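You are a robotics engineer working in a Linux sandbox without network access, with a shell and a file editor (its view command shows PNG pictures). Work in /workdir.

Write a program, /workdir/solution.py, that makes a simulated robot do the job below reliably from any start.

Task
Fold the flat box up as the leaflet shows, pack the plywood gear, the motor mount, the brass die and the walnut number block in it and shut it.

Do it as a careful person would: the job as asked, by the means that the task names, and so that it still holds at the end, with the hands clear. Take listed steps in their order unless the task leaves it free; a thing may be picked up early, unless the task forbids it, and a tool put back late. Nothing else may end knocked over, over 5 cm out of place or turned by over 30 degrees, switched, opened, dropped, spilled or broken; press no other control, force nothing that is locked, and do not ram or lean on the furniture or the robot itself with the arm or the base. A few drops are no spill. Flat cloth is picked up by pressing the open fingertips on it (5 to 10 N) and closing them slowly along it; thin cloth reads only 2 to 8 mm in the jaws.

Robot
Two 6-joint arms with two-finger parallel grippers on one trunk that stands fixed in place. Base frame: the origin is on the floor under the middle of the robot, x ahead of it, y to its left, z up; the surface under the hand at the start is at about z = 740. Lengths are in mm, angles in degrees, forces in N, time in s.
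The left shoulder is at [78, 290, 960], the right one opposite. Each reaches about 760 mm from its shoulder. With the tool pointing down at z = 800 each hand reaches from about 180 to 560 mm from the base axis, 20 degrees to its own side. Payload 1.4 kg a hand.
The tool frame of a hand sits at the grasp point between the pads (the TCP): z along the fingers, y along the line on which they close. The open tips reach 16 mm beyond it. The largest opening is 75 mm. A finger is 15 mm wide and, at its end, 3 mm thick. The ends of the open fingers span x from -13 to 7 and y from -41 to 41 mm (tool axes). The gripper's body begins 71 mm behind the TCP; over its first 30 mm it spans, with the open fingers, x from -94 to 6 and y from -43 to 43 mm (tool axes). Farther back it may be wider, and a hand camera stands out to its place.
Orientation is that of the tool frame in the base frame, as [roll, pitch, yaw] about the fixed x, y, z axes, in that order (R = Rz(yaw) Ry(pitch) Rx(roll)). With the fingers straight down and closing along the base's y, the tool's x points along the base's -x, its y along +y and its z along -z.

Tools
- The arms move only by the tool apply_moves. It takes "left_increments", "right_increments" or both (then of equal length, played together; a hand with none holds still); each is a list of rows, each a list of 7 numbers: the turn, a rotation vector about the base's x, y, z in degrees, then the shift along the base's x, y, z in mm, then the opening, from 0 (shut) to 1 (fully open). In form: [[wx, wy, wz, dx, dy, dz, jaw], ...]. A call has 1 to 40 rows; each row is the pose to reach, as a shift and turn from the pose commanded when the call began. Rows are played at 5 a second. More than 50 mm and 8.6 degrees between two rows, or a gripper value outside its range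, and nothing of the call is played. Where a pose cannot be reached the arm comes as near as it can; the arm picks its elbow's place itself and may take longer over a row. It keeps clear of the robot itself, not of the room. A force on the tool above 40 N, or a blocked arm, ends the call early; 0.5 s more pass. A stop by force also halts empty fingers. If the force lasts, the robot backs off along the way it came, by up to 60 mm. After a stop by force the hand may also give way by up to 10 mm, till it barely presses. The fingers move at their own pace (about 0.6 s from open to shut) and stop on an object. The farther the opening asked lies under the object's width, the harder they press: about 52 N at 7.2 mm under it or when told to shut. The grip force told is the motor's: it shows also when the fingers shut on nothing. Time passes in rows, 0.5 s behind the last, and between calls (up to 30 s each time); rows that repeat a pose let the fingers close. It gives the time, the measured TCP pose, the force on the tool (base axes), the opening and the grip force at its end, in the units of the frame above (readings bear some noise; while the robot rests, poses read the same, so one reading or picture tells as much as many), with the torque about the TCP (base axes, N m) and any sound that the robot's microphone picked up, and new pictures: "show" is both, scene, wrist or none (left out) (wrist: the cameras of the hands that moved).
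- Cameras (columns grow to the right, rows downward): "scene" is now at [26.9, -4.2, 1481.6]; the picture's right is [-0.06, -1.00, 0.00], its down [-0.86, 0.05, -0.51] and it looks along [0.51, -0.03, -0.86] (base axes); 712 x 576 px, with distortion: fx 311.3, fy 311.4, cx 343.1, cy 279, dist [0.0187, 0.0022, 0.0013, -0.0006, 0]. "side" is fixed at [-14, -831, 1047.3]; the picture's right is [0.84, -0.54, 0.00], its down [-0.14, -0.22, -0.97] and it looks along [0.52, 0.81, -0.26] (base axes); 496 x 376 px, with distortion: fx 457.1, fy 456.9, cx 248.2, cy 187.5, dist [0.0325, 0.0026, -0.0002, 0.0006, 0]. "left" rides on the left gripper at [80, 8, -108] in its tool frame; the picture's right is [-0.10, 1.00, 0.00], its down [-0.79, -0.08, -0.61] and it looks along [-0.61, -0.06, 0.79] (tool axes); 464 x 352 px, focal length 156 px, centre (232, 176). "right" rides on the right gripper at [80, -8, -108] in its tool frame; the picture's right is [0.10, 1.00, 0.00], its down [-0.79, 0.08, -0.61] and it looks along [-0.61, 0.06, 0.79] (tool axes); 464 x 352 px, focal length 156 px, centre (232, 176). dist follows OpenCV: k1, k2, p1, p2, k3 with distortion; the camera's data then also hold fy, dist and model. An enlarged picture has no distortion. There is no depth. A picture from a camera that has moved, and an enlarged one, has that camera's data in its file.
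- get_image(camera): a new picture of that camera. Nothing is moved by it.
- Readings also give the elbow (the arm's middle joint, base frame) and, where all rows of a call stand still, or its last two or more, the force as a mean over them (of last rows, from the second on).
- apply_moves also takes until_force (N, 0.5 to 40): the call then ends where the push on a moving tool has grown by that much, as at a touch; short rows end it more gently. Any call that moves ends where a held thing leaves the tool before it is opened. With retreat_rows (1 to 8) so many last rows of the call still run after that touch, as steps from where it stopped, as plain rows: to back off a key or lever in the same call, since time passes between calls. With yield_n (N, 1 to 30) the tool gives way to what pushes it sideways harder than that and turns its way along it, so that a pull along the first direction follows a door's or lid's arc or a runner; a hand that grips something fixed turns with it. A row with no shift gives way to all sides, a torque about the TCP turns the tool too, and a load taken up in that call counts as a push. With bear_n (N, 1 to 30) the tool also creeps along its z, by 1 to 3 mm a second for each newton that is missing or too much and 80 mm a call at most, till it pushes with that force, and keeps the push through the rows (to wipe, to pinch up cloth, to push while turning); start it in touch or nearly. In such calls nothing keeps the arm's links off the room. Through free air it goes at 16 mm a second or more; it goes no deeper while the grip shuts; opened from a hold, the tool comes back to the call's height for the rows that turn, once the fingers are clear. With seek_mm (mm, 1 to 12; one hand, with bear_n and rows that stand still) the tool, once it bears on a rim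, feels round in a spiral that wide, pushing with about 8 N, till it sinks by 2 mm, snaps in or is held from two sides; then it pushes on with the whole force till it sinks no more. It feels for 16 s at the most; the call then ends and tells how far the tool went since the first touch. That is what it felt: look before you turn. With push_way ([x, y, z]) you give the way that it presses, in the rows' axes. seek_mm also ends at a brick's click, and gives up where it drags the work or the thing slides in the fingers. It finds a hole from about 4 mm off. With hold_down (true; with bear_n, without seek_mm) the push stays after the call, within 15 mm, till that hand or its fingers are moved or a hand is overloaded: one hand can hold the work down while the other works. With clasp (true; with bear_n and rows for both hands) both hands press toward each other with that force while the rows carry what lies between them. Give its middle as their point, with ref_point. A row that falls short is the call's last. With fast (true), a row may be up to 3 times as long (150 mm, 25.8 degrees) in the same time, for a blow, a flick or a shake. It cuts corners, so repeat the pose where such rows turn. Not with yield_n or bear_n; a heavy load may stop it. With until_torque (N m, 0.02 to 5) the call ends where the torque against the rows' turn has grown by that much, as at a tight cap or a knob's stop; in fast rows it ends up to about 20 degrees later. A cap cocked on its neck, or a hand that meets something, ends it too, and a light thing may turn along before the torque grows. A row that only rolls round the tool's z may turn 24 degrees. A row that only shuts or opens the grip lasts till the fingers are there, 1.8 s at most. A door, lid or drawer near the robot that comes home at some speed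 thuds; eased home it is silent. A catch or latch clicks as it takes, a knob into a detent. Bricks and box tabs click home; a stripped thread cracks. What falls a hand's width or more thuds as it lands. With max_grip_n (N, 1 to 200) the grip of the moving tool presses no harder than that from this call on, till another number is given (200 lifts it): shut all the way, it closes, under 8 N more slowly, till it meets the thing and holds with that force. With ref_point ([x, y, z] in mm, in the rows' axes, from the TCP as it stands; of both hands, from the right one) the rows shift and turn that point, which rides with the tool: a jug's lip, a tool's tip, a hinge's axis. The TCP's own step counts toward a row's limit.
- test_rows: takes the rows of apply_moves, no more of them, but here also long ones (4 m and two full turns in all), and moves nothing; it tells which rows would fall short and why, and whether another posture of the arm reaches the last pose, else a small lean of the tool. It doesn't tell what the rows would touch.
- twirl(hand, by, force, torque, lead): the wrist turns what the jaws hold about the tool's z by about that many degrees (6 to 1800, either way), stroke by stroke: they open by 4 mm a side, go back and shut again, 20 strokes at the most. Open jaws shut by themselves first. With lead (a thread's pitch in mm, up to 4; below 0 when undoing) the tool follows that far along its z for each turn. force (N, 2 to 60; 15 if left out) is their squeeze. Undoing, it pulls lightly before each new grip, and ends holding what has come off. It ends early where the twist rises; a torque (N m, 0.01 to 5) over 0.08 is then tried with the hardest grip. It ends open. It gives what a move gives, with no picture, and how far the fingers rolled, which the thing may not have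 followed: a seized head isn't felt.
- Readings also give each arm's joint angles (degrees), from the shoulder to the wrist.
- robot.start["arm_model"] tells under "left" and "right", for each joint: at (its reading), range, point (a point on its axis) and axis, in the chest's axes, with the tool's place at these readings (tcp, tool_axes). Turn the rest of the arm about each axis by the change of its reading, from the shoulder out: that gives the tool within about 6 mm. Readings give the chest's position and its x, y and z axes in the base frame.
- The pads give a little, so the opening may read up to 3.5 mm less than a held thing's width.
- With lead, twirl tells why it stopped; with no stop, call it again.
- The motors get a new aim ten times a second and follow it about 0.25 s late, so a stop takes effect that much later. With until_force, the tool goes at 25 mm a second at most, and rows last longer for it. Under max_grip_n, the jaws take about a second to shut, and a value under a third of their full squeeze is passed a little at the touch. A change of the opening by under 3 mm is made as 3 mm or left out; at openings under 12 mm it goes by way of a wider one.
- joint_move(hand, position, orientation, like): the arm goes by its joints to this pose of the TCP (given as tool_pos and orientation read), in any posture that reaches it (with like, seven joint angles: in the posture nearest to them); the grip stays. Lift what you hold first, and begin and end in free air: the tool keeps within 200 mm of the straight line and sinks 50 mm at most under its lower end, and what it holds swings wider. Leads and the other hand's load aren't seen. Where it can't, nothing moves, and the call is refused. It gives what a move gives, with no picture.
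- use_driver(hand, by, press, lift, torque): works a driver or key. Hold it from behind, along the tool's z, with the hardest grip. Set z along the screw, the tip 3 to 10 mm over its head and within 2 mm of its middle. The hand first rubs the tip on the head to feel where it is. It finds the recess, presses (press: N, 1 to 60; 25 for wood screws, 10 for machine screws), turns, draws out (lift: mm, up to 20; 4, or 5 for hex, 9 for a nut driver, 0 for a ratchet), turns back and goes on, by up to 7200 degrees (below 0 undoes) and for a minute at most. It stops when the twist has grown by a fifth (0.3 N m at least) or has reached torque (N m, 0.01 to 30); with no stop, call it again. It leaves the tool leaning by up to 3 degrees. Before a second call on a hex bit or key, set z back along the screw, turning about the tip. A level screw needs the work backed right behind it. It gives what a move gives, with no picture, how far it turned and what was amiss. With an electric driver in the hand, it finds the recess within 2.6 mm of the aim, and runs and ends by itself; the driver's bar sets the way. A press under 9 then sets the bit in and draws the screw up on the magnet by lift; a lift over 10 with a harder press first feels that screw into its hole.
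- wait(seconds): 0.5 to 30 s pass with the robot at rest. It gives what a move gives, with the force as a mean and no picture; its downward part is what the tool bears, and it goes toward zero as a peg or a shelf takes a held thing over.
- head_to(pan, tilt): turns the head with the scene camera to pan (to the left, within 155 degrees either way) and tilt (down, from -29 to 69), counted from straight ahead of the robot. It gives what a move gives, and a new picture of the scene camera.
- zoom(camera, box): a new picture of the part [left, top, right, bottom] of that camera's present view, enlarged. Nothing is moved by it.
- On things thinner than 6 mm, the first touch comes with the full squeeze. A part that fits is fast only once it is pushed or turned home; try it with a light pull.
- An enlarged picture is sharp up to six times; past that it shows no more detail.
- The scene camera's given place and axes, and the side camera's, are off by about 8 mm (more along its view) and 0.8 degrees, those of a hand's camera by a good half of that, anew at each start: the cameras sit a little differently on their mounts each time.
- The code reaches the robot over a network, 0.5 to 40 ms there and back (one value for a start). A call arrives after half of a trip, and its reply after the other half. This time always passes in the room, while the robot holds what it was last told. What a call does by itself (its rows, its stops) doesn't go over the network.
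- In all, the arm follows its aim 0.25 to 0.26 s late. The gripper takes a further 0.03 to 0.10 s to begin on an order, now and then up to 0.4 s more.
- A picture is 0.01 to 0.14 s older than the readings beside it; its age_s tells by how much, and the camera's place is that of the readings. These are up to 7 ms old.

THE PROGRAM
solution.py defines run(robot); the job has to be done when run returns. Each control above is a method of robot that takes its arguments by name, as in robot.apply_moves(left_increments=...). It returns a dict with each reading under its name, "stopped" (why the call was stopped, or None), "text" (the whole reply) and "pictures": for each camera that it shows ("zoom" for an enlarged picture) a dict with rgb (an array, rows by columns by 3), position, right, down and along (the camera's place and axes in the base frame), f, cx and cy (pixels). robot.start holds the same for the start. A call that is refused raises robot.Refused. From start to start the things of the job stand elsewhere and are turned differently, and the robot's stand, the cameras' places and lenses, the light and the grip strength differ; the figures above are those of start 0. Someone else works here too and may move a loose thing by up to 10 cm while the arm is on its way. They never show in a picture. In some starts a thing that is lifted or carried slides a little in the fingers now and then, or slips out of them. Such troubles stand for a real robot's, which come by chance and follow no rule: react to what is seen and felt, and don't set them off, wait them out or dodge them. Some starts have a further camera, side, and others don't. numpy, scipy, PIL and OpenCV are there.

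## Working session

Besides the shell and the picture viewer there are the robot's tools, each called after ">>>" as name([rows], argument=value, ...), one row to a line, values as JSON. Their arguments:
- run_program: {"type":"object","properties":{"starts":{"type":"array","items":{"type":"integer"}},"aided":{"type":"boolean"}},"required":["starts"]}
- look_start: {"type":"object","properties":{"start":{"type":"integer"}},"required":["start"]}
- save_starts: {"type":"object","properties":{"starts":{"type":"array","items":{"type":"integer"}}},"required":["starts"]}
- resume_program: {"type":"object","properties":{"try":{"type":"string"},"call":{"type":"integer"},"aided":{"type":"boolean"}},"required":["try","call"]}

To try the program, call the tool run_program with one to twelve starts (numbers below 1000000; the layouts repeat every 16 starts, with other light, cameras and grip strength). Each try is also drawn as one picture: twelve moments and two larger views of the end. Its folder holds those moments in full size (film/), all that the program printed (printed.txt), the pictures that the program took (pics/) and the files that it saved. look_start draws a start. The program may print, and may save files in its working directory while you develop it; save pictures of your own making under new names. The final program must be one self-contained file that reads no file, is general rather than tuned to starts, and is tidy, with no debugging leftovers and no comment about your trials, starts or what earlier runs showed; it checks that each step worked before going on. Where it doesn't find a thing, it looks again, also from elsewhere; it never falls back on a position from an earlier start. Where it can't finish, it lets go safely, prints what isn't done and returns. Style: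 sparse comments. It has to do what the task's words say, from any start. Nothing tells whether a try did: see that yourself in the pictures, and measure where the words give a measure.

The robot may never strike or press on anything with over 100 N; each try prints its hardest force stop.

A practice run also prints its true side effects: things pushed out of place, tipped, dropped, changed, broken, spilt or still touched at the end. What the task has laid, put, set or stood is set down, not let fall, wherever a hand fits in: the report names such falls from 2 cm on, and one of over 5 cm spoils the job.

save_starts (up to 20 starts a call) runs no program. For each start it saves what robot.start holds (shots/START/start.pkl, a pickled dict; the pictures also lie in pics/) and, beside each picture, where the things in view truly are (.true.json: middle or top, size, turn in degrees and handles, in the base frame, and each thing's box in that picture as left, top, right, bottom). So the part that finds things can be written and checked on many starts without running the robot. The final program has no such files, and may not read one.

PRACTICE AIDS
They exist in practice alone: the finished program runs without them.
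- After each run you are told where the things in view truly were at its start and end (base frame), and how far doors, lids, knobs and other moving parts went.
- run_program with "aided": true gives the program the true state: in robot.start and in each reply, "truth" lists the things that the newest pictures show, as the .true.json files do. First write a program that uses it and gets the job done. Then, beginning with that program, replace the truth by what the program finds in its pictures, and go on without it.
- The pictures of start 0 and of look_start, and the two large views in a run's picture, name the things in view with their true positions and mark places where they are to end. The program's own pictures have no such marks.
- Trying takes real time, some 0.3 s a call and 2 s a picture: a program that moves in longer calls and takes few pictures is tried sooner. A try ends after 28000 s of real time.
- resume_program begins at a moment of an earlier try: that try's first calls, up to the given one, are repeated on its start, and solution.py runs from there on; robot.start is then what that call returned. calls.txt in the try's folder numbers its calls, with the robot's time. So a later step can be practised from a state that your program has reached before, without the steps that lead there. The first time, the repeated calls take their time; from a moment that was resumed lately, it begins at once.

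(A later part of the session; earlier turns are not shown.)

```bash
cd /workdir/dev; cat strokes.py
```

```text
FLAP_LENGTH = {'side+': 50.5, 'side-': 50.5, 'wing+': 42.6, 'wing-': 42.6, 'flap': 42.3, 'top': 56.5}
FLAP_SPOTS = {name: np.linspace(middle - half, middle + half, 5) for name, middle, half in (
    ('side+', 0, 55), ('side-', 0, 55), ('wing+', -224, 26), ('wing-', 224, 26), ('flap', 0, 50), ('top', 0, 44), ('back', 0, 36))}
FLAP_SPOTS['front'] = vec(-56, -49, -42, 42, 49, 56)


def crease_frame(angles, name):
    """In the box's frame: x along the crease, y outward over the flat panel, z up from its parent."""
    return panel_poses(np.eye(4), angles)[PANELS[name][0]] @ CREASE_FRAMES[name]


def sprung(angle):
    """Where a crease comes to rest after being bent that far."""
    return max(0.55 * (angle - 9), 0)


def rim(name, angle):
    return (rx(angle) @ vec(0, FLAP_LENGTH[name], -CARD / 2))[1:] - (0, CARD / 2)


def fork_stroke(angles, name, rows, changes, touched):
    """The jaws work across a crease. Rows: the inner fingertip's place and height, the hand's inward roll,
    the opening and the downward push."""
    inner, z, roll, opening, press = np.array(rows, float).T[:5]
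    along, flip, pitch = np.array([(along, flip, pitch) for along in FLAP_SPOTS[name] for flip in (0, 180)
                                   for pitch in (-24, -12, 0, 12, 24)], float).T[..., None]
    R = turns(0, roll) @ turns(1, pitch) @ turns(2, flip) @ DOWN
    zero = np.zeros(R.shape[:2])
    pin = np.stack([along + zero, inner + zero, CARD / 2 + z + 2.5 * np.maximum(np.sin(np.radians(roll)), 0) + zero], -1)
    middle = np.stack([zero, opening / 2 + zero, 5.5 * np.abs(np.sin(np.radians(pitch))) + zero], -1)
    T = crease_frame(angles, name) @ tip_poses(R, pin + (turns(0, roll) @ middle[..., None])[..., 0])
    cost = np.abs(pitch[:, 0]) / 3 + np.abs(along[:, 0] - FLAP_SPOTS[name].mean()) / 40
    return Stroke(T, opening, shapes_of(angles, changes), press, touched, cost)


def flap_stroke(angles, name, rows):
    """A fork stroke whose rows end with the flap's angle."""
    return fork_stroke(angles, name, rows, [{name: row[-1]} for row in rows], (name, PANELS[name][0], 'inner'))


def landing(pin, wide, roll, press, angle, high):
    return ([(pin, z, roll, wide, 0, angle) for z in (max(high + 20, 42), 7, 3, 0)]
            + [(pin, 0, roll, wide, press * k, angle) for k in (0.5, 1)])


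def prise_stroke(angles, name, most=46):
    """One finger pins the card at the crease, the other grips the flap's edge, and the hand rolls it up."""
    start = angles[name]
    edge = rim(name, start)
    if name == 'top':
        angles = {**angles, 'front_ear+': 110, 'front_ear-': 110}  # they give way to the finger's back
    wide = min(edge[0] + 26, 75)
    rows = landing(edge[0] + (4 if name == 'top' else 8) - wide, wide, -3, 18, start, edge[1])
    for roll in np.r_[-3.2, -3.2, -1.5, -1.5, np.linspace(2, most, int(most / 6.5) + 1), [most] * 4]:
        rows.append((-10, 0, roll, edge[0] + 9, 18, start + 1.11 * (roll + 3.2)))
    rest = sprung(rows[-1][-1])
    loose = min(FLAP_LENGTH[name] + 28, 75)
    rows += [(-10, 0, most, loose - 6, 14, rest), (-10, 0, most - 6, loose, 6, rest), (-11, 8, most - 12, loose, 0, rest),
             (-11, 26, most / 2, loose, 0, rest), (-11, rim(name, rest)[1] + 26, most / 3, loose, 0, rest)]
    return flap_stroke(angles, name, rows)


def bend_stroke(angles, name, most=34):
    """The jaws close on a raised flap and bend it inward as far as it goes."""
    start = angles[name]
    edge = rim(name, start)
    rows = landing(-20, edge[0] + 27, -3, 16, start, edge[1])
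    for angle in np.linspace(start, 90 + most, 11):
        roll = np.interp(angle, (start + 15, 90 + most), (-3, most))
        rows.append((-18, 0, roll, (rx(-roll) @ vec(0, *(rim(name, angle) + (18, 0))))[1] - 2, 16, angle))
    rows += [(-11, 0, most, 9, 8, angle), (-3.5, 0, most, 0, 5, angle), (-3.5, 0, most, 0, 5, angle)]
    rows += [(-3.5, 0, most * 0.75, 22, 8, 105), (-5, 0, most * 0.4, 30, 6, 85), (-12, 8, 6, 34, 0, 85), (-15, 68, 6, 34, 0, 85)]
    return flap_stroke(angles, name, rows)


def overbend_stroke(angles, name, most, last=150):
    """Where the hand can't roll far: one finger pins the card well inside, and the other's tip presses a steep flap over."""
    start = angles[name]
    edge = rim(name, start)
    pin = max(edge[0] - 68, -48)
    rows = landing(pin, 75, -2, 20, start, edge[1])
    for angle in np.linspace(start, last, 11):
        roll = np.interp(angle, (start, max(start + 20, 110)), (-2, most))
        to_edge = (rx(-roll) @ vec(0, *(rim(name, angle) - (pin, 0))))[1]
        to_face = (CARD - pin * np.sin(np.radians(angle))) / np.sin(np.radians(angle - roll))
        rows.append((pin, 0, roll, max(to_edge, to_face) - np.interp(angle, (110, 150), (2, 5)), 20, angle))
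    rows += [rows[-1], (pin, 0, most * 0.75, 55, 10, 100), (pin, 0, most * 0.3, 72, 6, 85), (pin, 8, 4, 72, 0, 85), (pin, 68, 4, 72, 0, 85)]
    return flap_stroke(angles, name, rows)


def carry_stroke(angles, name, roll):
    """The jaws take a standing wall; the four middle rows ride with the box."""
    start, held = angles[name], 90 + roll
    y, z = 24 * np.cos(np.radians(held)), 24 * np.sin(np.radians(held))
    top = rim(name, start)[0]
    wide = abs(top - y) + 36
    apart = (min(y, top) - 18, wide)
    rows = [(apart[0], 74, roll, wide, 0, start), (apart[0], z - wide / 2 * np.sin(np.radians(roll)), roll, wide, 0, start)]
    rows += [(y, z, roll, 0, 0, held)] * 5
    return flap_stroke(angles, name, rows + rows[1::-1])


def slide_stroke(angles, press=12):
    """The open fingertips press on the base and draw the box along; the four middle rows ride with it."""
    rng, count = np.random.default_rng(2), 600
    pitch, spots = rng.uniform(-35, 35, count), rng.uniform(-50, 50, (count, 2))
    R = turns(2, rng.uniform(0, 360, count)) @ turns(1, pitch) @ DOWN
    T = tip_poses(R, np.c_[spots, CARD / 2 + 5.5 * np.abs(np.sin(np.radians(pitch)))])
    T = np.stack([hover(T, 80), lifted(T, 6 * UP)] + [T] * 5 + [lifted(T, 6 * UP), hover(T, 80)], 1)
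    return Stroke(T, 70, shapes_of(angles, [{}]), [0, 0] + [press] * 5 + [0, 0], ('base',), np.abs(pitch) / 8 + np.hypot(*spots.T) / 40)


def behind_wall(front, fold, distance):
    """A fingertip behind the rolled wall, this far along it from its foot, with the other finger backing the front wall.
    Gives that fingertip's place and height, the hand's roll, the opening, the front wall's angle and the fold."""
    slopes = front + vec(0, rolled(front, fold)['top'], fold)
    lengths = np.clip(distance - vec(0, 51, 58), 0, (51, 7, 99))
    slope = slopes[lengths > 0][-1]
    y, z = lengths @ turns(0, slopes)[:, 1:, 1] - np.interp(slope, (90, 130), (4, 1.4)) * rx(slope)[1:, 2]
    backing = np.interp(fold, (90, 125), (37, 43))
    across = 1.4 + backing * np.cos(np.radians(front)) + np.interp(fold, (150, 180), (3, 0)) - y
    roll = np.clip(-np.degrees(np.arctan2(z - backing, across)), -50, 2) if distance > 51 else -50
    opening = max(across / np.cos(np.radians(roll)), min(z - backing, 41) / 0.77) * (distance > 51)
    return y, z - CARD / 2, roll, opening, front, fold


def roll_rows(front, fold):
    """The shut fingers get under the raised edge, lift it till the front wall stays off the table, and then raise that.
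    One climbs over its top and folds the rest over the ears, with the front wall let back a little lest it jam between
    the sides. The jaws pinch the two walls, and they open wide to leave them."""
    edge, least = max(behind_wall(front, fold, 107)[0], 55), max(fold, 40)
    rows = [(edge + y, z, -50, 0, front, fold) for y, z in ((30, 75), (12, 22), (5, 3))]
    if front < 14:
        rows += [(y, z, -50, 0, max(front, angle), least) for y, z, angle in (
            (min(edge, 80), 3, 0), (65, 4, 2), (62, 16, 14), (56, 27, 26), (47, 38, 40), (58, 19, 18), (60, 4, 14))]
    rows += [(y, 3, -50, 0, max(front, 14), least) for y in (52, 43)]
    rows += [(*behind_wall(angle, least, 40)[:4], max(front, angle), least) for angle in (26, 42, 58, 74, 88)]
    rows += [behind_wall(88, least, distance) for distance in (50, 60, 73, 86)]
    rows += [behind_wall(np.interp(angle, (60, 95, 125, 180), (88, 83, 83, 90)), angle, np.interp(angle, (130, 180), (90, 93)))
             for angle in (56, 72, 88, 104, 120, 135, 150, 165, 180) if angle > min(least, 140)]
    y, z, roll, opening = rows[-1][:4]
    return rows + [(y + (opening - 75) / 2, height, roll, 75, 90, 180) for height in (z + 3, 72)]


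def roll_strokes(angles):
    """One hand rolls the wall while the other pins the base; that one then presses on the wall's top."""
    rows = roll_rows(angles['front'], angles['top'] + angles['inner'])
    changes = [rolled(*row[4:]) for row in rows]
    work = fork_stroke(angles, 'front', [(*row[:4], 0) for row in rows], changes, ROLL + FRONT_EARS)
    R = leanings(35, 2500, 3)[0]
    R = R[np.abs(R[:, 1, 1]) > 0.75]
    spots = np.c_[np.full(len(R), 77), np.resize((-68, -62, -54, 54, 62, 68), len(R)), 56 - lowest_tip(R)]
    T = tip_poses(R, spots)
    press = Stroke(np.stack([lifted(T, 25 * UP), T], 1), 0, shapes_of(angles, changes[-1:]), [0, 25], ROLL + FRONT_EARS,
                   15 * (1 + R[:, 2, 2]) + 25 * np.abs(R[:, 0, 2] - 0.2))
    return work, hold_stroke(work, (-50, -40), (-25, 40), press=20), press


def lowest_tip(R):
    return (SHUT_FINGERS[:8] @ np.swapaxes(R, -1, -2))[..., 2].min(1)


def against(panel, name, spot, R, sign):
    """Poses of the shut fingers as they touch a panel with their tips over a spot, pushing along its normal
    times sign; and where on the panel they touch."""
    local = np.swapaxes(panel[..., :3, :3], -1, -2) @ R
    points = SHUT_FINGERS @ np.swapaxes(local, -1, -2)
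    low, high = PANEL_BOUNDS[name]
    flat = points[..., :2] + spot[..., None, :]
    depth = np.where(((flat > low[:2] - 1) & (flat < high[:2] + 1)).all(-1), sign * points[..., 2], -9)
    share = np.exp(depth - depth.max(-1, keepdims=True))
    tip = np.concatenate([np.broadcast_to(spot, depth.shape[:-1] + (2,)), -sign * (depth.max(-1, keepdims=True) + CARD / 2)], -1)
    return panel @ tip_poses(local, tip), (flat * share[..., None]).sum(-2) / share.sum(-1)[..., None]


def sweep_stroke(angles, name, spots, changes, back, badness, follow=(0,), tilt=50, away=None):
    """The shut fingers push a panel from behind through these changes of the angles, and leave it as it springs back."""
    shapes = shapes_of(angles, [changes[0]] * 2 + changes + [back] * 3)
    panel, rng = shapes[name], np.random.default_rng(1)
    R = leanings(tilt, 1000)[0]
    spot, share = np.array(spots, float)[rng.integers(len(spots), size=len(R))], rng.choice(follow, len(R))
    turned = np.cumsum([vec(0, 0, 0)] + [rotvec(b[:3, :3] @ a[:3, :3].T) for a, b in zip(panel, panel[1:])], 0)
    turned -= turned[2:-3].mean(0)
    along = Rotation.from_rotvec(np.radians(share[:, None, None] * turned).reshape(-1, 3)).as_matrix()
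    T, touch = against(panel, name, spot[:, None], along.reshape(len(R), -1, 3, 3) @ R[:, None], 1)
    for i, off in ((0, 8), (1, 8), (-2, 6), (-1, 6)):
        T[:, i] = lifted(T[:, i], -off * panel[i, :3, 2])
    T[:, [0, -1]] = lifted(T[:, [0, -1]], away) if away else hover(T[:, [0, -1]], 90)
    cost = badness(touch[:, 2:-3]) + 6 * (1 + R[:, 2, 2])
    return Stroke(T[cost < 20], 0, shapes, 0, (name,), cost[cost < 20])


def hold_stroke(work, low, high, name='base', press=18):
    """The shut fingers pin a panel that lies on the table, clear of the box all through the work."""
    panel = work.shapes[name][0]
    R = leanings(45, 900, 2)[0]
    T = against(panel, name, np.random.default_rng(3).uniform(low, high, (len(R), 2)), R, -1)[0]
    picks = np.linspace(0, len(work.opening) - 4, 4).astype(int)
    T = np.stack([hover(T, 90), lifted(T, 6 * UP)] + [T] * len(picks), 1)
    shapes = {key: states[np.r_[0, 0, picks]] for key, states in work.shapes.items()}
    return Stroke(T, 0, shapes, [0, 0, 0] + [press] * (len(picks) - 1), (name,), 10 * (1 + R[:, 2, 2]))


def ear_strokes(angles, name, most):
    """An ear is pushed low and far from its crease, or its side wall gives way first."""
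    e, s = (1 if 'front' in name else -1), (1 if name[-1] == '+' else -1)
    spots = [(e * u, s * v) for u in (120, 126) for v in (98, 106, 114)]
    steps = np.linspace(angles[name], most, int((most - angles[name]) / 14) + 2)
    wall = PANELS[name][0]
    upright = np.interp(steps, (0, 70), (angles[wall], min(angles[wall] + 7, 91)))

    def badness(touch):
        lever, height = np.abs(touch[..., 0]) - 78.5, np.abs(touch[..., 1]) - 86.5
        lean = ((0.45 * steps + 5) * np.cos(np.radians(steps)) * height / lever).max(1)
        return np.maximum(lean - 8, 0) ** 2 / 8 + np.maximum(38 - lever.min(1), 0) / 2

    work = sweep_stroke(angles, name, spots, [{name: a, wall: b} for a, b in zip(steps, upright)], {name: sprung(most) + 3}, badness, (0, 0.25, 0.5), 40)
    return work, hold_stroke(work, (-65, -65), (65, 65))


def lift_strokes(angles, last_roll):
    """The jaws take the lid's flap and draw the back wall up by it, far enough for a finger to get underneath."""
    start, most, rows, changes = angles['back'] + angles['lid'], 58 + 0.6 * angles['back'], [], []
    rest = sprung(most) + 6
    for slope, opening, away in [(start, 34, 60), (start, 34, 0), (start, 0, 0), (start, 0, 0)] + [
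            (a, 0, 0) for a in (*np.linspace(start, most, 5)[1:], most, rest)] + [(rest, 34, 0), (rest, 34, 45)]:
        roll = np.interp(slope, (start, most), (start + angles['flap'] - 90, last_roll))
        changes.append({'back': 0.9 * slope, 'lid': 0.1 * slope, 'flap': 90 + roll - slope})
        tip = 51.2 * rx(0.9 * slope)[1:, 1] + 153 * rx(slope)[1:, 1] + rx(roll)[1:, 1:] @ (-opening / 2, 14 + away)
        rows.append((*tip, roll, opening, 0))
    work = fork_stroke(angles, 'back', rows, changes, ('lid', 'flap'))
    return work, hold_stroke(work, (-55, -45), (-10, 45))


def back_strokes(angles):
    changes = [{'back': back, 'lid': lid} for back, lid in np.linspace((angles['back'], angles['lid']), (91, max(angles['lid'], 14)), 7)]
    work = sweep_stroke(angles, 'lid', [(-266, v) for v in (-25, 0, 25)], changes, {'back': 48, 'lid': angles['lid']},
                        lambda touch: np.zeros(len(touch)), (0, 0.25, 0.5), 55, (-40, 0, 0))
    return work, hold_stroke(work, (-15, -45), (35, 45))


def lid_strokes(angles):
    """One hand sweeps the lid over. The other holds the box by its front wall and then tucks the flap in."""
    back, lid, flap = angles['back'], angles['lid'], angles['flap']
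    rows = [(back + (91 - back) * k, lid + max(10 - lid, 0) * k, flap, np.interp(k, (0.6, 1), (135, 110)))
            for k in (0, 0, 0, 0.25, 0.5, 0.75, 1)]
    rows += [(91, max(a, lid), flap, 90) for a in (24, 38, 52)] + [(91, 64, flap, 90)] * 3
    rows += [(91, a, tuck, 90) for a, tuck in ((64, 110), (69, 110), (74, 110), (79, 104), (79, 95), (84, 90), (90, 90), (90, 90))]
    shapes = shapes_of(angles, [dict(zip(('back', 'lid', 'flap'), row)) for row in rows])
    R, rng = leanings(55, 1200)[0], np.random.default_rng(1)
    across = rng.uniform(-30, 30, (len(R), 1))
    spots = lambda u: np.stack(np.broadcast_arrays(u, across), -1)
    T, touch = against(shapes['lid'], 'lid', spots(-132.7 - np.array(rows)[:, 3]), R[:, None], 1)
    T[:, :2] = lifted(T[:, :2], -12 * shapes['lid'][0, :3, 2])
    T[:, 0], T[:, -1] = lifted(T[:, 0], (-35, 0, 10)), lifted(T[:, -1], 50 * UP)
    cost = np.abs(touch[:, 7:, 0] + 222.7).max(1) / 2 + 6 * (1 + R[:, 2, 2]) + np.abs(across[:, 0]) / 15
    sweep = Stroke(T[cost < 12], 0, shapes, 0, ('lid', 'flap'), cost[cost < 12])
    T = tip_poses(R, np.c_[np.full(len(R), 78.5), across, 53 - lowest_tip(R)])[:, None].repeat(len(rows), 1)
    depth = np.array([28, 28, 28, 27, 16])
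    T[:, 12:17], touch = against(shapes['flap'][12:17], 'flap', spots(-285.7 - depth), R[:, None], 1)
    T[:, 12] = lifted(T[:, 12], (12, 0, 0))
    for i, base, shift in ((0, 2, (10, 0, 45)), (1, 2, (0, 0, 6)), (11, 2, (22, 0, 14)), (17, 2, (12, 0, 16)), (np.s_[18:], [2], (45, 0, 45))):
        T[:, i] = lifted(T[:, base], shift)
    cost = np.abs(touch[..., 0] + 285.7 + depth).max(1) / 2 + 6 * (1 + R[:, 2, 2]) + np.abs(across[:, 0]) / 15
    press = np.where(np.abs(np.arange(len(rows)) - 6.5) < 4, 10, 0)
    return sweep, Stroke(T[cost < 12], 0, shapes, press, ('front', 'top', 'inner', 'flap'), cost[cost < 12])
```

```bash
cd /workdir/dev; cat watch.py
```

```text
SIDES, WINGS = ('side+', 'side-'), ('wing+', 'wing-')
FRONT_EARS, BACK_EARS = ('front_ear+', 'front_ear-'), ('back_ear+', 'back_ear-')
ROLL = 'front', 'top', 'inner'
GROUPS = [(name,) for name in SIDES] + [('back', 'lid'), ROLL] + [(name,) for name in FRONT_EARS + BACK_EARS + WINGS + ('flap',)]
LID_STATES = [{'back': back, 'lid': lid} for back, lid in ((40, 10), (55, 25), (75, 35), (90, 60), (90, 91))]


def rolled(front, fold):
    return {'front': front, 'top': 0.42 * fold, 'inner': 0.58 * fold}


def trial_angles(belief, group):
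    """Angles to try for creases that are found together, and what speaks against each beforehand."""
    def round_about(names, least, step, most):
        middle, spread = sum(belief[name] for name in names), max(np.hypot(belief.spread(names[0]), belief.spread(names[-1])) / 1.4, 2)
        reach = max(3.5 * spread, least)
        values = middle + step * np.arange(-(reach // step), reach // step + 1)
        values = values[(values > min(middle, 0) - 7) & (values < max(most, middle + 1))]
        return values, np.minimum(((values - middle) / spread) ** 2 / 2, 4 if spread > 4 else 7)

    if len(group) == 1:
        values, against = round_about(group, 130, 1.5, 125)
        return {group[0]: values}, against
    first, against_first = round_about(group[:1], 12, 2.5 if group == ROLL else 1.5, 97)
    second, against_second = round_about(group[1:], 12, 4 if group == ROLL else 2, 186 if group == ROLL else 97)
    first, second = (a.ravel() for a in np.meshgrid(first, second, indexing='ij'))
    against = np.add.outer(against_first, against_second).ravel()
    if group == ROLL:  # once the front wall has sprung back, so has its fold
        return rolled(first, second), against + 99 * ((first < 70) & (second > 120))
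    return dict(zip(group, (first, second))), against


def view_stroke(angles, targets, seed, crease=None):
    """Poses from which a hand's camera sees points of the box's frame, and if asked, how a crease stands."""
    R, rng = leanings(55, 700, seed)[0], np.random.default_rng(seed)
    distance = rng.uniform(190, 430, (len(R), 1))
    eyes = targets[rng.integers(len(targets), size=len(R))] - R @ ry(-14)[:, 2] * distance
    T = poses_of(R, eyes - R @ CAMERA_IN_TOOL['left'][:3, 3])
    cost = (distance[:, 0] - 190) / 50
    if crease:
        poses, names = panel_poses(np.eye(4), angles), [crease, 'inner'] if crease in ROLL else [crease]
        points, along = rim_points(poses, names)
        moved = rim_points(panel_poses(np.eye(4), {**angles, crease: angles[crease] + 1}), names)[0] - points
        rays = points - eyes[:, None]
        shown = nearest_card(poses, eyes, points + 0 * rays) > 0.97
        gain = (shown * np.abs((np.cross(rays, along) * moved).sum(-1)) / (rays * rays).sum(-1)).sum(1)
        cost = 16 * (1 - gain / (gain.max() + 1e-9))
    stroke = Stroke(T[:, None], 0, shapes_of(angles, [{}]), cost=cost)
    keep = (card_gap(stroke.T[:, 0, :3, 3], panel_poses(np.eye(4), angles)) > 50) & (stroke.T[:, 0, 2, 3] > 90)
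    stroke.T, stroke.slack, stroke.cost = stroke.T[keep], stroke.slack[keep], stroke.cost[keep]
    return stroke


class Watcher(Mover):
    """Keeps track of the box, the parts and the room."""
    in_sight = True

    def __init__(self, robot):
        super().__init__(robot)
        self.views, self.glances, self.wanted, self.last_seen = [], 0, tuple(PARTS), {}
        self.wide, *self.first_views = (self.view(name, robot.start['pictures'][name]) for name in ('scene', 'left', 'right'))

    def part_pose(self, name):
        return self.room.blocks[name][0]

    def set_part(self, name, T):
        T = pose(self.belief.box()[:3, :3], T[:3, 3]) if name in ROUND else T
        self.room.blocks[name] = T, PARTS[name] * (-0.5, -0.5, 0), PARTS[name] * (0.5, 0.5, 1)
        self.last_seen[name] = T[:3, 3]
        for other, block in list(self.room.blocks.items()):
            if other.startswith('thing') and np.linalg.norm(block[0][:3, 3] - T[:3, 3]) < 20:
                del self.room.blocks[other]

    def close_up(self, points):
        """The scene camera's picture, enlarged round these points."""
        px = self.wide.project(points)
        middle = np.clip((px.min(0) + px.max(0)) / 2, 0, self.wide.size)
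        half = np.array(self.wide.size) * np.clip((np.ptp(px, axis=0) / self.wide.size).max() * 0.58, 1 / 12, 0.5)
        middle = np.clip(middle, half, self.wide.size - half)
        return self.zoomed('scene', np.r_[middle - half, middle + half])

    def fit(self, view, reaches=(10, 6, 4, 3)):
        """Updates the belief with a picture, unless the two can't be brought to agree."""
        belief = self.belief
        before = belief.x.copy(), belief.P.copy()
        belief.observe(view, belief.sure(), reaches)
        said = rim_evidence(view, belief.panels(), belief.sure())
        if (said == -1).sum() < 12 + 0.45 * (said > 0.3).sum():
            return True
        belief.x, belief.P = before
        view.T = belief.camera(view, belief[view.name])
        return False

    def locate(self, turn=45):
        """Finds the box anywhere on the table, also if its raised lid stands otherwise than was thought."""
        belief = self.belief
        before = belief.x.copy(), belief.P.copy()
        self.wide.T = belief.camera(self.wide, belief['scene'])
        shapes = [{**belief.angles(), **lid} for lid in [{}] + LID_STATES * bool(belief['back'] > 27)]
        place, shape, match = find_box(self.wide, shapes, belief['box'][:2], belief['box'][2] + np.arange(-turn, turn, 3))
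        belief.put_box(place, 15, 4)
        if shape is not shapes[0]:
            for name in ('back', 'lid'):
                belief.expect(name, shape[name], 10)
        if match > 0.4 and self.fit(self.wide):
            self.views = []
            return True
        belief.x, belief.P = before
        return False

    def look(self, *cameras):
        """Updates the belief with new pictures, and gives whether the box was found in them."""
        found = True
        for name in cameras:
            view = self.close_up(rim_points(self.belief.panels(), PANELS)[0][0]) if name == 'scene' else self.picture(name)
            self.belief.loosen(0.5, 0.1)
            if not self.fit(view, (14, 8, 4, 3)):
                self.wide = self.picture('scene')
                self.locate()
                view.T = self.belief.camera(view, self.belief[name])
                found &= self.fit(view)
            self.views = self.views[-4:] + [view]
        for group in GROUPS:
            self.gauge(group)
        return found

    def gauge(self, group):
        """Tries angles for these creases on the pictures taken since the box was last touched."""
        belief = self.belief
        vague = [name for name in belief.vague() if name not in group]
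        if hangs_from(group[0], vague) or group[0] in FRONT_EARS and belief['front'] > 30 and not set(group) & set(belief.vague()):
            return
        names = [name for name in PANELS if hangs_from(name, group) and not hangs_from(name, vague)]
        trials, against = trial_angles(belief, group)
        poses = panel_poses(belief.box(), {**belief.angles(), **trials})
        score = sum(rim_evidence(view, poses, names).sum(1) for view in self.views) - against
        best, points = score.argmax(), rim_points(poses, names)[0]
        others = np.linalg.norm(points - points[best], axis=-1).max(1) > 7
        clear = score[best] - score[others].max() > 5
        bar = 0.8 * score[best] if np.linalg.norm(points[best] - points[against.argmin()], axis=-1).max() < 30 else 0
        if set(group) & set(belief.vague()) or clear and others[against.argmin()] and score[against < 1.2].max() < bar:
            for name in group:
                if clear:
                    belief.expect(name, trials[name][best], 2.5)
                belief.guess[name] = trials[name][best]
            if clear:
                for view in self.views:
                    belief.observe(view, names, (3, 3))

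    def disturb(self, changes={}, shift=3):
        """The box has been touched; changes gives the expected angle and spread of the creases worked on."""
        belief, self.views = self.belief, []
        belief.loosen(shift, shift / 3)
        for name in CREASES:
            if name in changes:
                belief.expect(name, *changes[name])
            elif abs(belief[name]) > 4 or PANELS[name][0] in changes:
                belief.expect(name, belief[name], max(belief.spread(name), 2))

    def glance(self, targets, crease=None, sides=tuple(SIGN), used=()):
        """Brings a hand's camera to where it sees these points, by a short move or, to calibrate, in a posture unlike those used."""
        self.glances += 1
        ways = self.room.ways(view_stroke(self.belief.angles(), np.reshape(targets, (-1, 3)), self.glances, crease), self.belief.box(), sides, 60)

        def merit(way):
            move = np.abs((way.q[0] - self.arms[way.side].q) * (1.2, 1.2, 1, 0.8, 0.8, 0.7)).max()
            novelty = min([np.linalg.norm((way.q[0] - q) * (2, 1, 1, 1, 1.3, 0.6)) for q in used], default=0)
            return way.score - move / 14 + min(novelty, 100) / 4 - 4 * (arms_gap(self.balls(OTHER[way.side]), way.balls).min() < 30)

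        for way in sorted(ways, key=merit, reverse=True)[:8]:
            if arms_gap(self.balls(OTHER[way.side]), way.balls).min() >= 30 or self.park(OTHER[way.side], way.balls):
                if self.try_go(way.side, way.q[0], 0):
                    return way.side

    def measure(self, side):
        """Looks until it is known how every crease stands, or takes the best guess."""
        belief = self.belief
        self.in_sight = self.look(side, 'scene')
        if not self.in_sight:
            for side in SIGN:
                self.park(side, parks=PARKS[::-1])
            self.in_sight = self.look('scene')
        for turn in range(9):
            vague = [group for group in GROUPS if set(group) & set(belief.vague())]
            if not vague:
                return
            crease = 'inner' if vague[0] == ROLL else vague[0][-1]
            angles = {**belief.angles(), **{name: belief.guess.get(name, belief[name]) for name in vague[0]}}
            side = self.glance(rim_points(panel_poses(np.eye(4), angles), [crease])[0][0].mean(0), crease)
            if side:
                self.look(side)
            if turn % 3 == 2 and set(vague[0]) & set(belief.vague()):
                self.settle_for(vague[0])
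        self.settle_for(belief.vague())

    def settle_for(self, names):
        for name in names:
            self.belief.expect(name, self.belief.guess.get(name, self.belief[name]), 3.9)

    def calibrate(self, side, count):
        """Pictures of the box from many postures tell how the arm and its camera truly stand."""
        spots = np.array([(u, v, 0) for u in (-200, -100, 0, 80, 150) for v in (-70, 0, 70)])
        spots, used = spots[apply(self.belief.box(), spots)[:, 0] > 230], []
        for _ in range(count):
            if self.glance(spots, sides=[side], used=used):
                used.append(self.arms[side].q)
                first = self.belief.P[self.belief.parts[side], self.belief.parts[side]].diagonal()[3] > 3
                self.fit(self.picture(side), (24, 14, 8, 4, 3) if first else (16, 8, 4, 3))

    def map_room(self, views):
        for view in views:
            view.T = self.belief.camera(view, self.belief['scene'])
        self.room.table, self.room.blocks = find_table(views)
        leaflet, shown = find_leaflet(views, self.room.table)
        if shown > 0.1:
            self.room.blocks['leaflet'] = leaflet
        for view in views[::-1]:
            self.map_things(view)

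    def map_things(self, view):
        """Notes the loose things that have gone from their places and those that have come into view."""
        blocks = self.room.blocks
        for name, block in list(blocks.items()):
            if block[2][2] < 40 and name != 'leaflet' and is_gone(view, block):
                del blocks[name]
        for name in self.wanted:
            if name not in blocks:
                self.spot(name, view, (560, 0), vec(560, 750), 0.75)
        known = [apply(T, outline(name)) for name, T in self.belief.panels().items()]
        for block in find_things(view, self.room.table, known + [top_of(blocks[name]) for name in ['leaflet', *PARTS] if name in blocks]):
            near = [name for name in blocks if name.startswith('thing') and block_gap(apply(inv(blocks[name][0]), block[0][:3, 3]), *blocks[name][1:]) < 10]
            if not near or block[2][:2].prod() > blocks[near[0]][2][:2].prod():
                blocks[near[0] if near else 'thing %d' % (self.glances + len(blocks) * 1000)] = block

    def check_things(self):
        self.wide = self.picture('scene')
        self.map_things(self.wide)

    def spot(self, name, view, near, span, least=0.7):
        """Looks for a part in a picture, on the table or on the card."""
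        T, match = find_part(view, name, near, span)
        if match < least or self.room.inset(T[:3, 3]) < 0:
            return False
        if card_gap(T[:3, 3], self.belief.panels()) < 3:
            T = find_part(view, name, T[:3, 3], 8, TABLE_Z + CARD)[0]
        self.set_part(name, T)
        return True

    def survey(self):
        """Finds everything and calibrates the arms, with looks past each arm in turn."""
        self.belief.put_box((350, 0, 0), 30, 5)
        if not self.locate(180):
            raise Trouble('the flat box is not to be seen')
        views = [self.wide]
        self.map_room(views)
        while self.first_views:
            self.fit(self.first_views.pop(), (24, 14, 8, 4, 3))
        for side in ('left', 'right'):
            self.park(side, parks=PARKS[::-1])
        for side in (None, 'right', 'left'):
            if side:
                self.park(OTHER[side], parks=PARKS[::-1])
                self.calibrate(side, 9)
            self.wide = self.picture('scene')
            self.fit(self.wide)
            self.look('scene')
            views.append(self.wide)
            self.map_room(views)
```

```bash
cd /workdir/runs; ls 087_start99 087_start105; cat 087_start99/printed.txt; cat 087_start105/printed.txt; wc -l 087_start99/calls.txt 087_start105/calls.txt; ls 087_start99/pics | wc -l
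```

```text
087_start105:
calls.txt
film
film.png
pics
printed.txt
solution.py

087_start99:
calls.txt
film
film.png
pics
printed.txt
solution.py
Not done: the parts are not all packed, because the plywood gear is not to be seen.
Not done: the box is not shut, because the lid does not come right.
  611 087_start99/calls.txt
  924 087_start105/calls.txt
 1535 total
514
```

```bash
cd /workdir/dev; cat survey.py; cat hooks.py; cat build.py; cat r_all.py r_res.py
```

```text
PARTS = {'plywood gear': vec(51, 51, 18), 'motor mount': vec(56, 40, 16), 'brass die': vec(34, 34, 16),
         'walnut number block': vec(58, 36, 18)}
ROUND = 'plywood gear', 'brass die'
# Ranges of tint and hue.
PART_COLOURS = {'motor mount': (-0.18, 0.25, -0.05, 0.06), 'brass die': (0.5, 1.6, 0.04, 0.2),
                'walnut number block': (0.35, 1.1, -0.17, -0.045)}
LEAFLET, LEAFLET_SLOPE = vec(420, 335), 63


def find_table(views):
    """The table's top as a block, with x pointing away from the robot, and the walls at its other edges.
    An edge that is out of view is taken to leave room for the arms at rest."""
    grid = plan_grid((450, 0), 1100, 5, TABLE_Z)
    px = views[-1].project(grid)
    table, inside = views[-1].sample(np.max([view.table for view in views], 0), px) > 0.5, views[-1].inside(px)
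    labels = ndimage.label(ndimage.binary_opening(table, iterations=2))[0]
    table = (labels > 0) & (np.bincount(labels.ravel())[labels] > 200)
    rim = table & ~ndimage.binary_erosion(table)
    points, clear = grid[rim], ndimage.binary_erosion(inside, iterations=3)[rim]
    ways = turns(2, np.arange(0, 360, 0.5))[:, :, 0]
    reach = points @ ways.T
    ends = np.quantile(reach, 0.995, 0)
    support = (np.abs(reach[clear] - ends + 3) < 6).sum(0)
    sides = support.reshape(4, -1).sum(0).argmax() + 180 * np.arange(4)
    sides = np.roll(sides, 2 - ends[sides].argmin())
    T = pose(rz(sides[0] / 2), (0, 0, TABLE_Z))
    walls = {'wall %d' % k: (pose(rz(i / 2), ways[i] * max(ends[i], 560 * (support[i] < 20))), vec(0, -2000, 0), vec(500, 2000, 2500))
             for k, i in enumerate(sides) if k != 2}
    return (T, np.r_[-ends[sides[2:]], -500], np.r_[ends[sides[:2]], 500]), walls


def find_leaflet(views, table):
    """The leaflet leans away from the robot. Gives it as a block, and the share of its outline that shows."""
    view = views[-1]
    blue = np.max([v.table for v in views], 0)
    bright = np.median(view.light[view.table > 0.5]) * 1.2
    paper = np.max([between(v.tint, -0.05, 0.3, 0.06) * (v.light > bright) for v in views], 0) * (1 - blue)
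    half = LEAFLET[0] / 2
    rim = np.array([(x, 0, 0, -1) for x in np.linspace(-half, half, 22)[1:-1]]
                   + [(s * half, y, s, 0) for s in (-1, 1) for y in np.arange(10, 160, 20)])

    def scores(places, heading, off):
        R = rz(heading - 90) @ rx(LEAFLET_SLOPE)
        inner, outer = (view.project(places[..., None, :] + (rim[:, :2] + k * rim[:, 2:]) @ R[:, :2].T) for k in (-off, off))
        return (view.sample(paper, inner) * (0.1 + view.sample(blue, outer)) - view.sample(blue, inner)).mean(-1)

    best = 0, np.degrees(np.arctan2(table[0][1, 0], table[0][0, 0])), 600, -100
    for span, cell, turn in ((500, 12, 25), (15, 3, 5)):
        grid, middle, best = plan_grid(best[2:], span, cell, TABLE_Z).reshape(-1, 3), best[1], (-np.inf,)
        for heading in middle + np.linspace(-turn, turn, 11):
            score = scores(grid, heading, cell + 3)
            best = max(best, (score.max(), heading, *grid[score.argmax(), :2]))
    T = pose(rz(best[1] - 90) @ rx(LEAFLET_SLOPE), (*best[2:], TABLE_Z))
    return (T, vec(-half, 0, -150), vec(half, LEAFLET[1], 0)), best[0]


def find_things(view, table, known, height=28):
    """Low blocks round the small, coloured things on the table, apart from the outlines that are known."""
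    mask = np.zeros(view.size[::-1], np.uint8)
    for corners in known:
        view.fill(mask, corners, 1)
    grid = plan_grid((450, 0), 900, 3, TABLE_Z)
    px = view.project(grid)
    coloured = ((np.abs(view.tint) > 0.25) | (view.hue > 0.1)) * (1 - view.table)
    foot, top = (ndimage.binary_fill_holes(view.sample(coloured, view.project(grid + z * UP)) > 0.5) for z in (0, height - 4))
    foot &= (block_gap(apply(inv(table[0]), grid), *table[1:]) < -10) & ~ndimage.binary_dilation(view.sample(mask, px), iterations=5)
    labels = ndimage.label(ndimage.binary_opening(foot & top, iterations=3))[0]
    things = []
    for number, window in enumerate(ndimage.find_objects(labels), 1):
        centre, size, turn = cv2.minAreaRect(np.float32(grid[window][labels[window] == number][:, :2]))
        if max(size) < 190:
            half = vec(*size, 0) / 2 + (3, 3, 0)
            things.append((pose(rz(turn), (*centre, TABLE_Z)), -half, half + height * UP))
    return things


def top_of(block):
    T, low, high = block
    return apply(T, [(x, y, high[2]) for x, y in (low[:2], (high[0], low[1]), high[:2], (low[0], high[1]))])


def is_gone(view, block):
    """Whether the bare table shows where something lay."""
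    T, low, high = block
    points = plan_grid((0, 0), 0.6 * high[:2], 3, high[2] / 2).reshape(-1, 3)
    return view.sample(view.table, view.project(apply(T, points))).mean() > 0.6


def part_face(name, points):
    """How much of its colour a part's top face has at these points of its own plane."""
    x, y = np.abs(points[..., 0]), np.abs(points[..., 1])
    radius, half = np.hypot(x, y), PARTS[name] / 2
    if name == 'brass die':
        depth = half[0] - radius
    else:
        depth = np.minimum(half[0] - x, half[1] - y)
        depth = np.minimum(depth, radius - 11 if name == 'motor mount' else np.maximum(np.maximum(x - 20, y - 5), 0.2))
    return np.clip(depth / 2 + 0.5, 0, 1)


def find_gear(view, centre, span, floor):
    """Plywood has nearly the card's colour, so the gear is known by its ring of fourteen teeth."""
    for span, cell in ((span, 2), (6, 1)):
        patch = plan_grid((0, 0), 28, cell, 0) @ (1, 1j, 0)
        grid = plan_grid(centre[:2], span + 28, cell, floor + PARTS['plywood gear'][2])
        light = np.log(view.sample(view.light, view.project(grid)) + 8)
        fine = np.clip(light - cv2.GaussianBlur(light, (0, 0), 3.5 / cell), -0.2, 0.2)
        ring = np.exp(-((np.abs(patch) - 23.7) / 2.3) ** 2)
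        wave = ring * np.exp(14j * np.angle(patch))
        even, odd, power = (cv2.matchTemplate(image, np.float32(weights / ring.sum()), cv2.TM_CCORR)
                            for image, weights in ((fine, wave.real), (fine, wave.imag), (fine ** 2, ring)))
        score = 1.6 * np.hypot(even, odd) / np.sqrt(power + 2e-4)
        i, j = np.unravel_index(score.argmax(), score.shape)
        centre = grid[i + len(patch) // 2, j + len(patch) // 2]
    return pose(p=(*centre[:2], floor)), score[i, j]


def find_part(view, name, centre, span, floor=TABLE_Z):
    """The pose of a part's underside within span of a place, and how well it matches (1 at best).
    Much else is grey, so the mount has to fit more closely."""
    if name == 'plywood gear':
        return find_gear(view, centre, span, floor)
    size, colours = PARTS[name], PART_COLOURS[name]
    like = between(view.tint, *colours[:2], 0.1) * between(view.hue, *colours[2:], 0.025)
    best = 0, 0, *centre[:2]
    step = 180 if name in ROUND else 12
    yaws, lean = np.arange(0, 180, step), np.zeros(2)
    for span, cell in ((span, 2), (6, 1)):
        patch = plan_grid((0, 0), np.hypot(*size[:2]) / 2 + 3, cell, 0)
        grid = plan_grid(best[2:], span + patch.max(), cell, floor + size[2])
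        px = view.project(grid)
        light = view.sample(view.light, px) + 1
        image = view.sample(like, px) * light / cv2.dilate(cv2.blur(light, (5, 5)), np.ones((24 // cell,) * 2, np.uint8))
        best = (-np.inf,)
        for yaw in yaws:
            top, *sides = (part_face(name, (patch - np.r_[k * lean, 0]) @ rz(yaw)) for k in (0, 0.3, 0.6, 0.9))
            template = np.float32(np.maximum(top, 0.4 * np.max(sides, 0)))
            score = cv2.matchTemplate(image, template, cv2.TM_CCOEFF_NORMED)
            score *= np.clip(cv2.matchTemplate(image, template, cv2.TM_CCORR) / template.sum() / 0.4, 0, 1)
            i, j = np.unravel_index(score.argmax(), score.shape)
            best = max(best, (score[i, j], yaw, *grid[i + len(patch) // 2, j + len(patch) // 2, :2]))
        ray = view.T[:3, 3] - (*best[2:], floor + size[2])
        yaws, lean = best[1] + np.linspace(-0.7, 0.7, 9) * step, ray[:2] / (ray[2] + size[2]) * size[2]
    return pose(rz(best[1]), (*best[2:], floor)), 1 - (1 - best[0]) * (2.1 if name == 'motor mount' else 1)


import pickle, os, time, sys, traceback
from PIL import Image
np.set_printoptions(precision=1, suppress=True, linewidth=200)
_OUT = open('log.txt', 'w')
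_T0 = time.time()
SHORT = {'right side': 'side+', 'left side': 'side-', 'right front ear': 'front_ear+', 'left front ear': 'front_ear-',
         'right back ear': 'back_ear+', 'left back ear': 'back_ear-', 'front wall': 'front', 'wall top': 'top',
         'inner wall': 'inner', 'back wall': 'back', 'lid': 'lid', 'lid flap': 'flap', 'right lid wing': 'wing+',
         'left lid wing': 'wing-'}
brief = lambda n: n.replace('front_ear', 'fe').replace('back_ear', 'be').replace('side', 's').replace('wing', 'w')


def log(*a):
    print(*a, file=_OUT, flush=True)


class Spy:
    def __init__(self, robot, calls=0):
        self._r, self.start, self.Refused, self.calls, self.t = robot, robot.start, robot.Refused, calls, 0
        self.truth, self.age, self.before = {}, {}, None
        self.take(robot.start)

    def take(self, r):
        self.t = r.get('t') or self.t
        self.fresh = {t['name']: t for t in r.get('truth', [])}
        self.truth.update(self.fresh)
        self.age.update(dict.fromkeys(self.fresh, self.calls))
        for l in r['text'].split('\n'):
            if not l.startswith(('t:', 'left_', 'right_', 'chest', 'head', 'taken', 'stops so', 'truth')) and 'joints allow' not in l and 'times;' not in l and 'left the tool' not in l:
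                log('      >>', self.calls, re.sub(r'out of reach, approached as far as the arm can|\(the readings.*|\(1 is at the shoulder\)', '', l)[:200])

    def __getattr__(self, name):
        def call(**k):
            self.calls += 1
            r = getattr(self._r, name)(**k)
            record('call', self.calls, name, k, {a: b for a, b in r.items() if a not in ('pictures', 'truth')}, self.before)
            self.take(r)
            return r
        return call

    def angles(self):
        return {SHORT[n[9:]]: t['now'] for n, t in self.truth.items() if n[9:] in SHORT}

    def box(self):
        b = self.truth.get('flat box')
        return vec(*b['centre'][:2], b['yaw'] - 90) if b else None


def _state(o):
    if type(o).__name__ == 'View':
        return None
    if type(o).__name__ in globals() and hasattr(o, '__dict__') and type(o).__module__ == Spy.__module__:
        return ('obj', type(o).__name__, id(o), {k: _state(v) for k, v in o.__dict__.items() if k not in ('robot', 'reply', 'views') and not callable(v)})
    if type(o) is dict:
        return {k: _state(v) for k, v in o.items()}
    return o


def _unstate(o, seen):
    if isinstance(o, tuple) and len(o) == 4 and isinstance(o[0], str) and o[0] == 'obj':
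        if o[2] not in seen:
            seen[o[2]] = object.__new__(globals()[o[1]])
            seen[o[2]].__dict__.update({k: _unstate(v, seen) for k, v in o[3].items()})
        return seen[o[2]]
    if type(o) is dict:
        return {k: _unstate(v, seen) for k, v in o.items()}
    return o


def save(rig):
    pickle.dump(_state(rig), open(f'state_{rig.robot.calls}.pkl', 'wb'))


def restore(robot):
    import base64, zlib
    rigs = [(_unstate(pickle.loads(zlib.decompress(base64.b64decode(s))), {}), c) for c, s in SAVES]
    rig, SAVED_CALL = min(rigs, key=lambda r: sum(np.abs(a.q - np.delete(robot.start[s + '_joint angles'], 2)).sum() for s, a in r[0].arms.items()))
    rig.robot, rig.reply, rig.views = Spy(robot, SAVED_CALL), robot.start, []
    rig.wide = rig.picture('scene')
    return rig


_SHOTS = [0]


def snap(rig, tag, point=(0, 0, 30), half=170, cams=('side', 'scene')):
    """Development close-ups of a point given in the box's frame."""
    X = apply(rig.belief.box(), point)
    for cam in cams:
        try:
            if cam in SIGN:
                p = rig.robot.get_image(camera=cam)['pictures'][cam]
            else:
                if cam not in rig.robot.start['pictures']:
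                    rig.robot.start['pictures'][cam] = rig.robot.get_image(camera=cam)['pictures'][cam]
                v = View(rig.robot.start['pictures'][cam])
                c = v.project(X); h = half * v.f[0] / apply(inv(v.T), X)[2]; k = v.size[1] / v.size[0]
                box = [max(0, c[0] - h), max(0, c[1] - h * k), min(v.size[0], c[0] + h), min(v.size[1], c[1] + h * k)]
                p = rig.robot.zoom(camera=cam, box=[int(b) for b in box])['pictures']['zoom']
        except rig.robot.Refused:
            continue
        im = cv2.resize(p['rgb'], (464, 360), interpolation=cv2.INTER_AREA)
        im = np.clip(im * (125.0 / im.mean()), 0, 255).astype(np.uint8)
        cv2.putText(im, tag, (4, 18), 0, 0.6, (255, 255, 0), 2)
        _SHOTS[0] += 1
        Image.fromarray(im).save(f'snap_{_SHOTS[0]:03d}.jpg', quality=90)
import sys,glob,base64,zlib,os
# usage: build.py main.py [run call] ; build.py final
os.chdir('/workdir/dev')
src=''.join(open(m+'.py').read() for m in open('modules.txt').read().split())
if sys.argv[1]=='final':
    src+=open('main.py').read()
else:
    src+=open('hooks.py').read()+open('dev.py').read()
    src+='\nSAVES=[]\n'
    for run,call in zip(sys.argv[2::2],sys.argv[3::2]):
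        d=glob.glob(f'/workdir/runs/{run}*')[0]
        src+=f"SAVES.append(({int(call)},{base64.b64encode(zlib.compress(open(f'{d}/state_{call}.pkl','rb').read()))!r}))\n"
    src+='\n\n'+open(sys.argv[1]).read()
    src+='''
_run=run
def run(robot):
    try: _run(robot)
    except Exception:
        log(traceback.format_exc()[-1200:]); print('exception')
'''
compile(src,'s','exec'); open('/workdir/solution.py','w').write(src)
def run(robot):
    staged(Logged(Spy(robot)))
STEPS = 4
def run(robot):
    w = restore(robot)
    for _ in range(STEPS):
        steps = next_steps(w.belief.angles(), w.tries)
        if steps[0][0] != 'prise' or not w.take(steps): break
```

View /workdir/runs/087_start99/film.png

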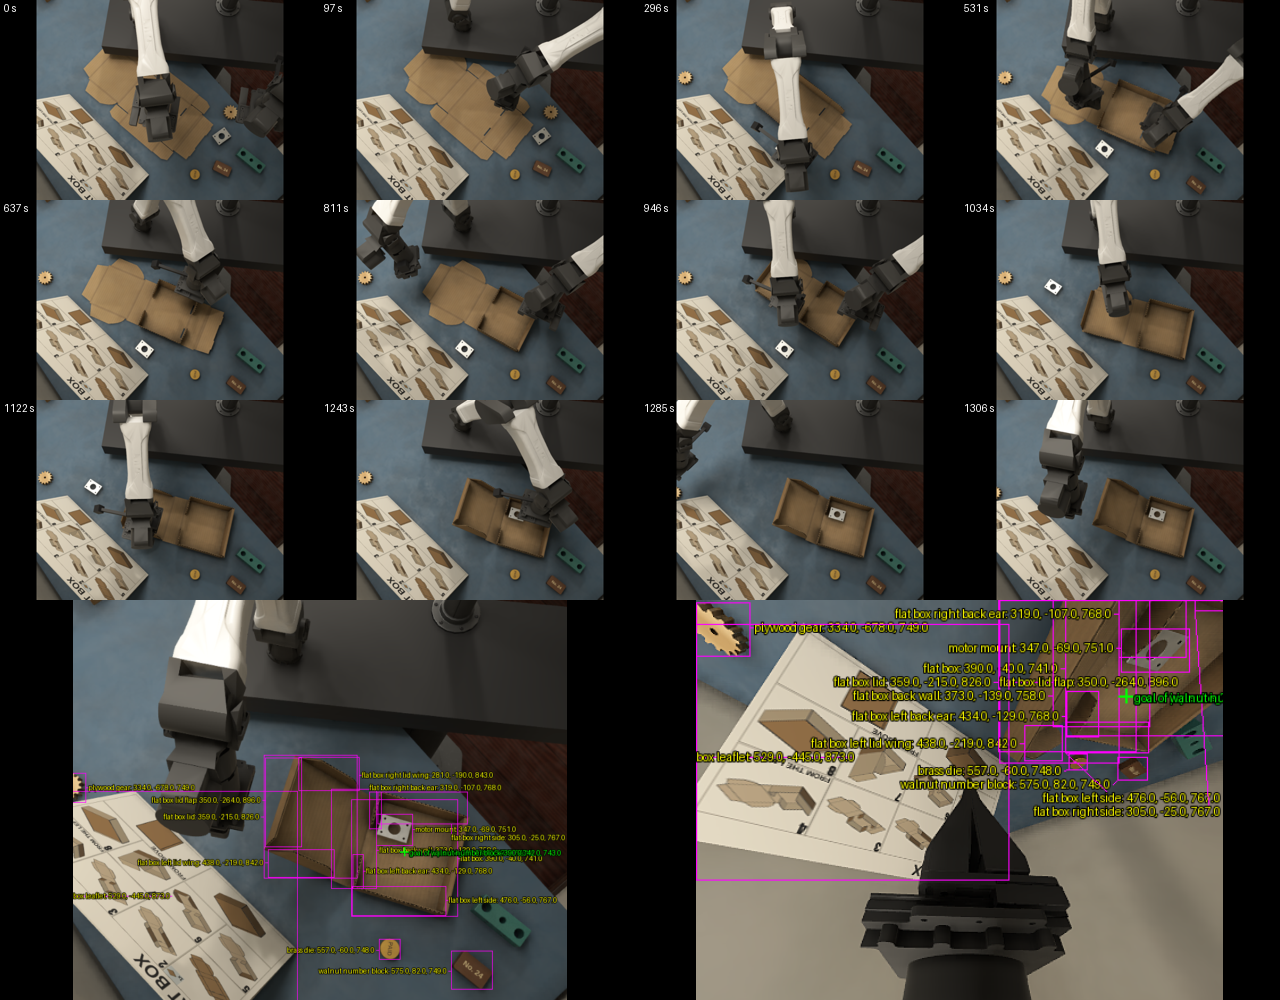

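```bash
cd /workdir/runs; tail -75 087_start99/calls.txt | cut -c1-170; ls 087_start99/pics | grep png | tail -70 | tr '\n' ' '
```

```text
537 1177.8 s get_image
538 1182.0 s apply_moves
539 1182.0 s get_image
540 1186.1 s apply_moves
541 1191.0 s apply_moves
542 1191.0 s get_image
543 1199.4 s apply_moves
544 1205.0 s wait
545 1208.7 s apply_moves
546 1211.1 s apply_moves
547 1211.1 s get_image
548 1211.3 s zoom
549 1214.5 s get_image
550 1219.8 s apply_moves
551 1219.8 s get_image
552 1222.6 s apply_moves
553 1224.5 s apply_moves
554 1226.3 s apply_moves
555 1230.1 s apply_moves
556 1234.7 s apply_moves
557 1234.7 s get_image
558 1239.1 s apply_moves
559 1240.6 s apply_moves
560 1242.6 s apply_moves
561 1242.6 s get_image
562 1242.9 s get_image
563 1252.3 s apply_moves
564 1253.0 s apply_moves
565 1253.0 s get_image
566 1255.6 s apply_moves
567 1257.6 s apply_moves
568 1258.7 s apply_moves
569 1260.7 s apply_moves
570 1260.7 s get_image
571 1260.8 s zoom
572 1261.9 s get_image
573 1266.0 s apply_moves
574 1269.4 s apply_moves
575 1269.4 s get_image
576 1269.7 s zoom
577 1269.8 s zoom
578 1275.0 s apply_moves
579 1275.0 s get_image
580 1275.1 s get_image
581 1275.4 s zoom
582 1275.5 s zoom
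583 1277.5 s apply_moves
584 1281.7 s apply_moves
585 1281.7 s get_image
586 1282.1 s zoom
587 1282.2 s zoom
588 1284.7 s apply_moves
589 1284.7 s get_image
590 1284.7 s get_image
591 1285.1 s zoom
592 1285.2 s zoom
593 1287.0 s apply_moves
594 1289.7 s apply_moves
595 1289.8 s get_image
596 1290.1 s zoom
597 1290.2 s zoom
598 1293.5 s apply_moves
599 1293.5 s get_image
600 1293.6 s get_image
601 1293.9 s zoom
602 1294.0 s zoom
603 1295.8 s apply_moves
604 1298.7 s apply_moves
605 1298.7 s get_image
606 1299.1 s zoom
607 1299.1 s zoom
608 1302.0 s apply_moves
609 1302.1 s get_image
610 1303.0 s apply_moves
611 1305.8 s apply_moves
505_scene.png 507_right.png 511_right.png 512_zoom.png 514_right.png 515_scene.png 517_right.png 521_right.png 522_zoom.png 523_scene.png 525_right.png 529_right.png 530_zoom.png 531_scene.png 533_right.png 537_right.png 538_zoom.png 539_scene.png 541_right.png 545_right.png 546_zoom.png 547_scene.png 549_left.png 552_right.png 557_right.png 558_zoom.png 559_scene.png 561_left.png 564_right.png 569_right.png 570_zoom.png 571_scene.png 573_left.png 576_right.png 581_right.png 582_zoom.png 583_scene.png 585_right.png 591_right.png 595_right.png 596_scene.png 599_right.png 604_right.png 605_zoom.png 606_scene.png 609_scene.png 610_zoom.png 611_zoom.png 613_right.png 614_scene.png 615_zoom.png 616_zoom.png 619_scene.png 620_zoom.png 621_zoom.png 623_right.png 624_scene.png 625_zoom.png 626_zoom.png 629_scene.png 630_zoom.png 631_zoom.png 633_right.png 634_scene.png 635_zoom.png 636_zoom.png 639_scene.png 640_zoom.png 641_zoom.png 643_right.png 
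```

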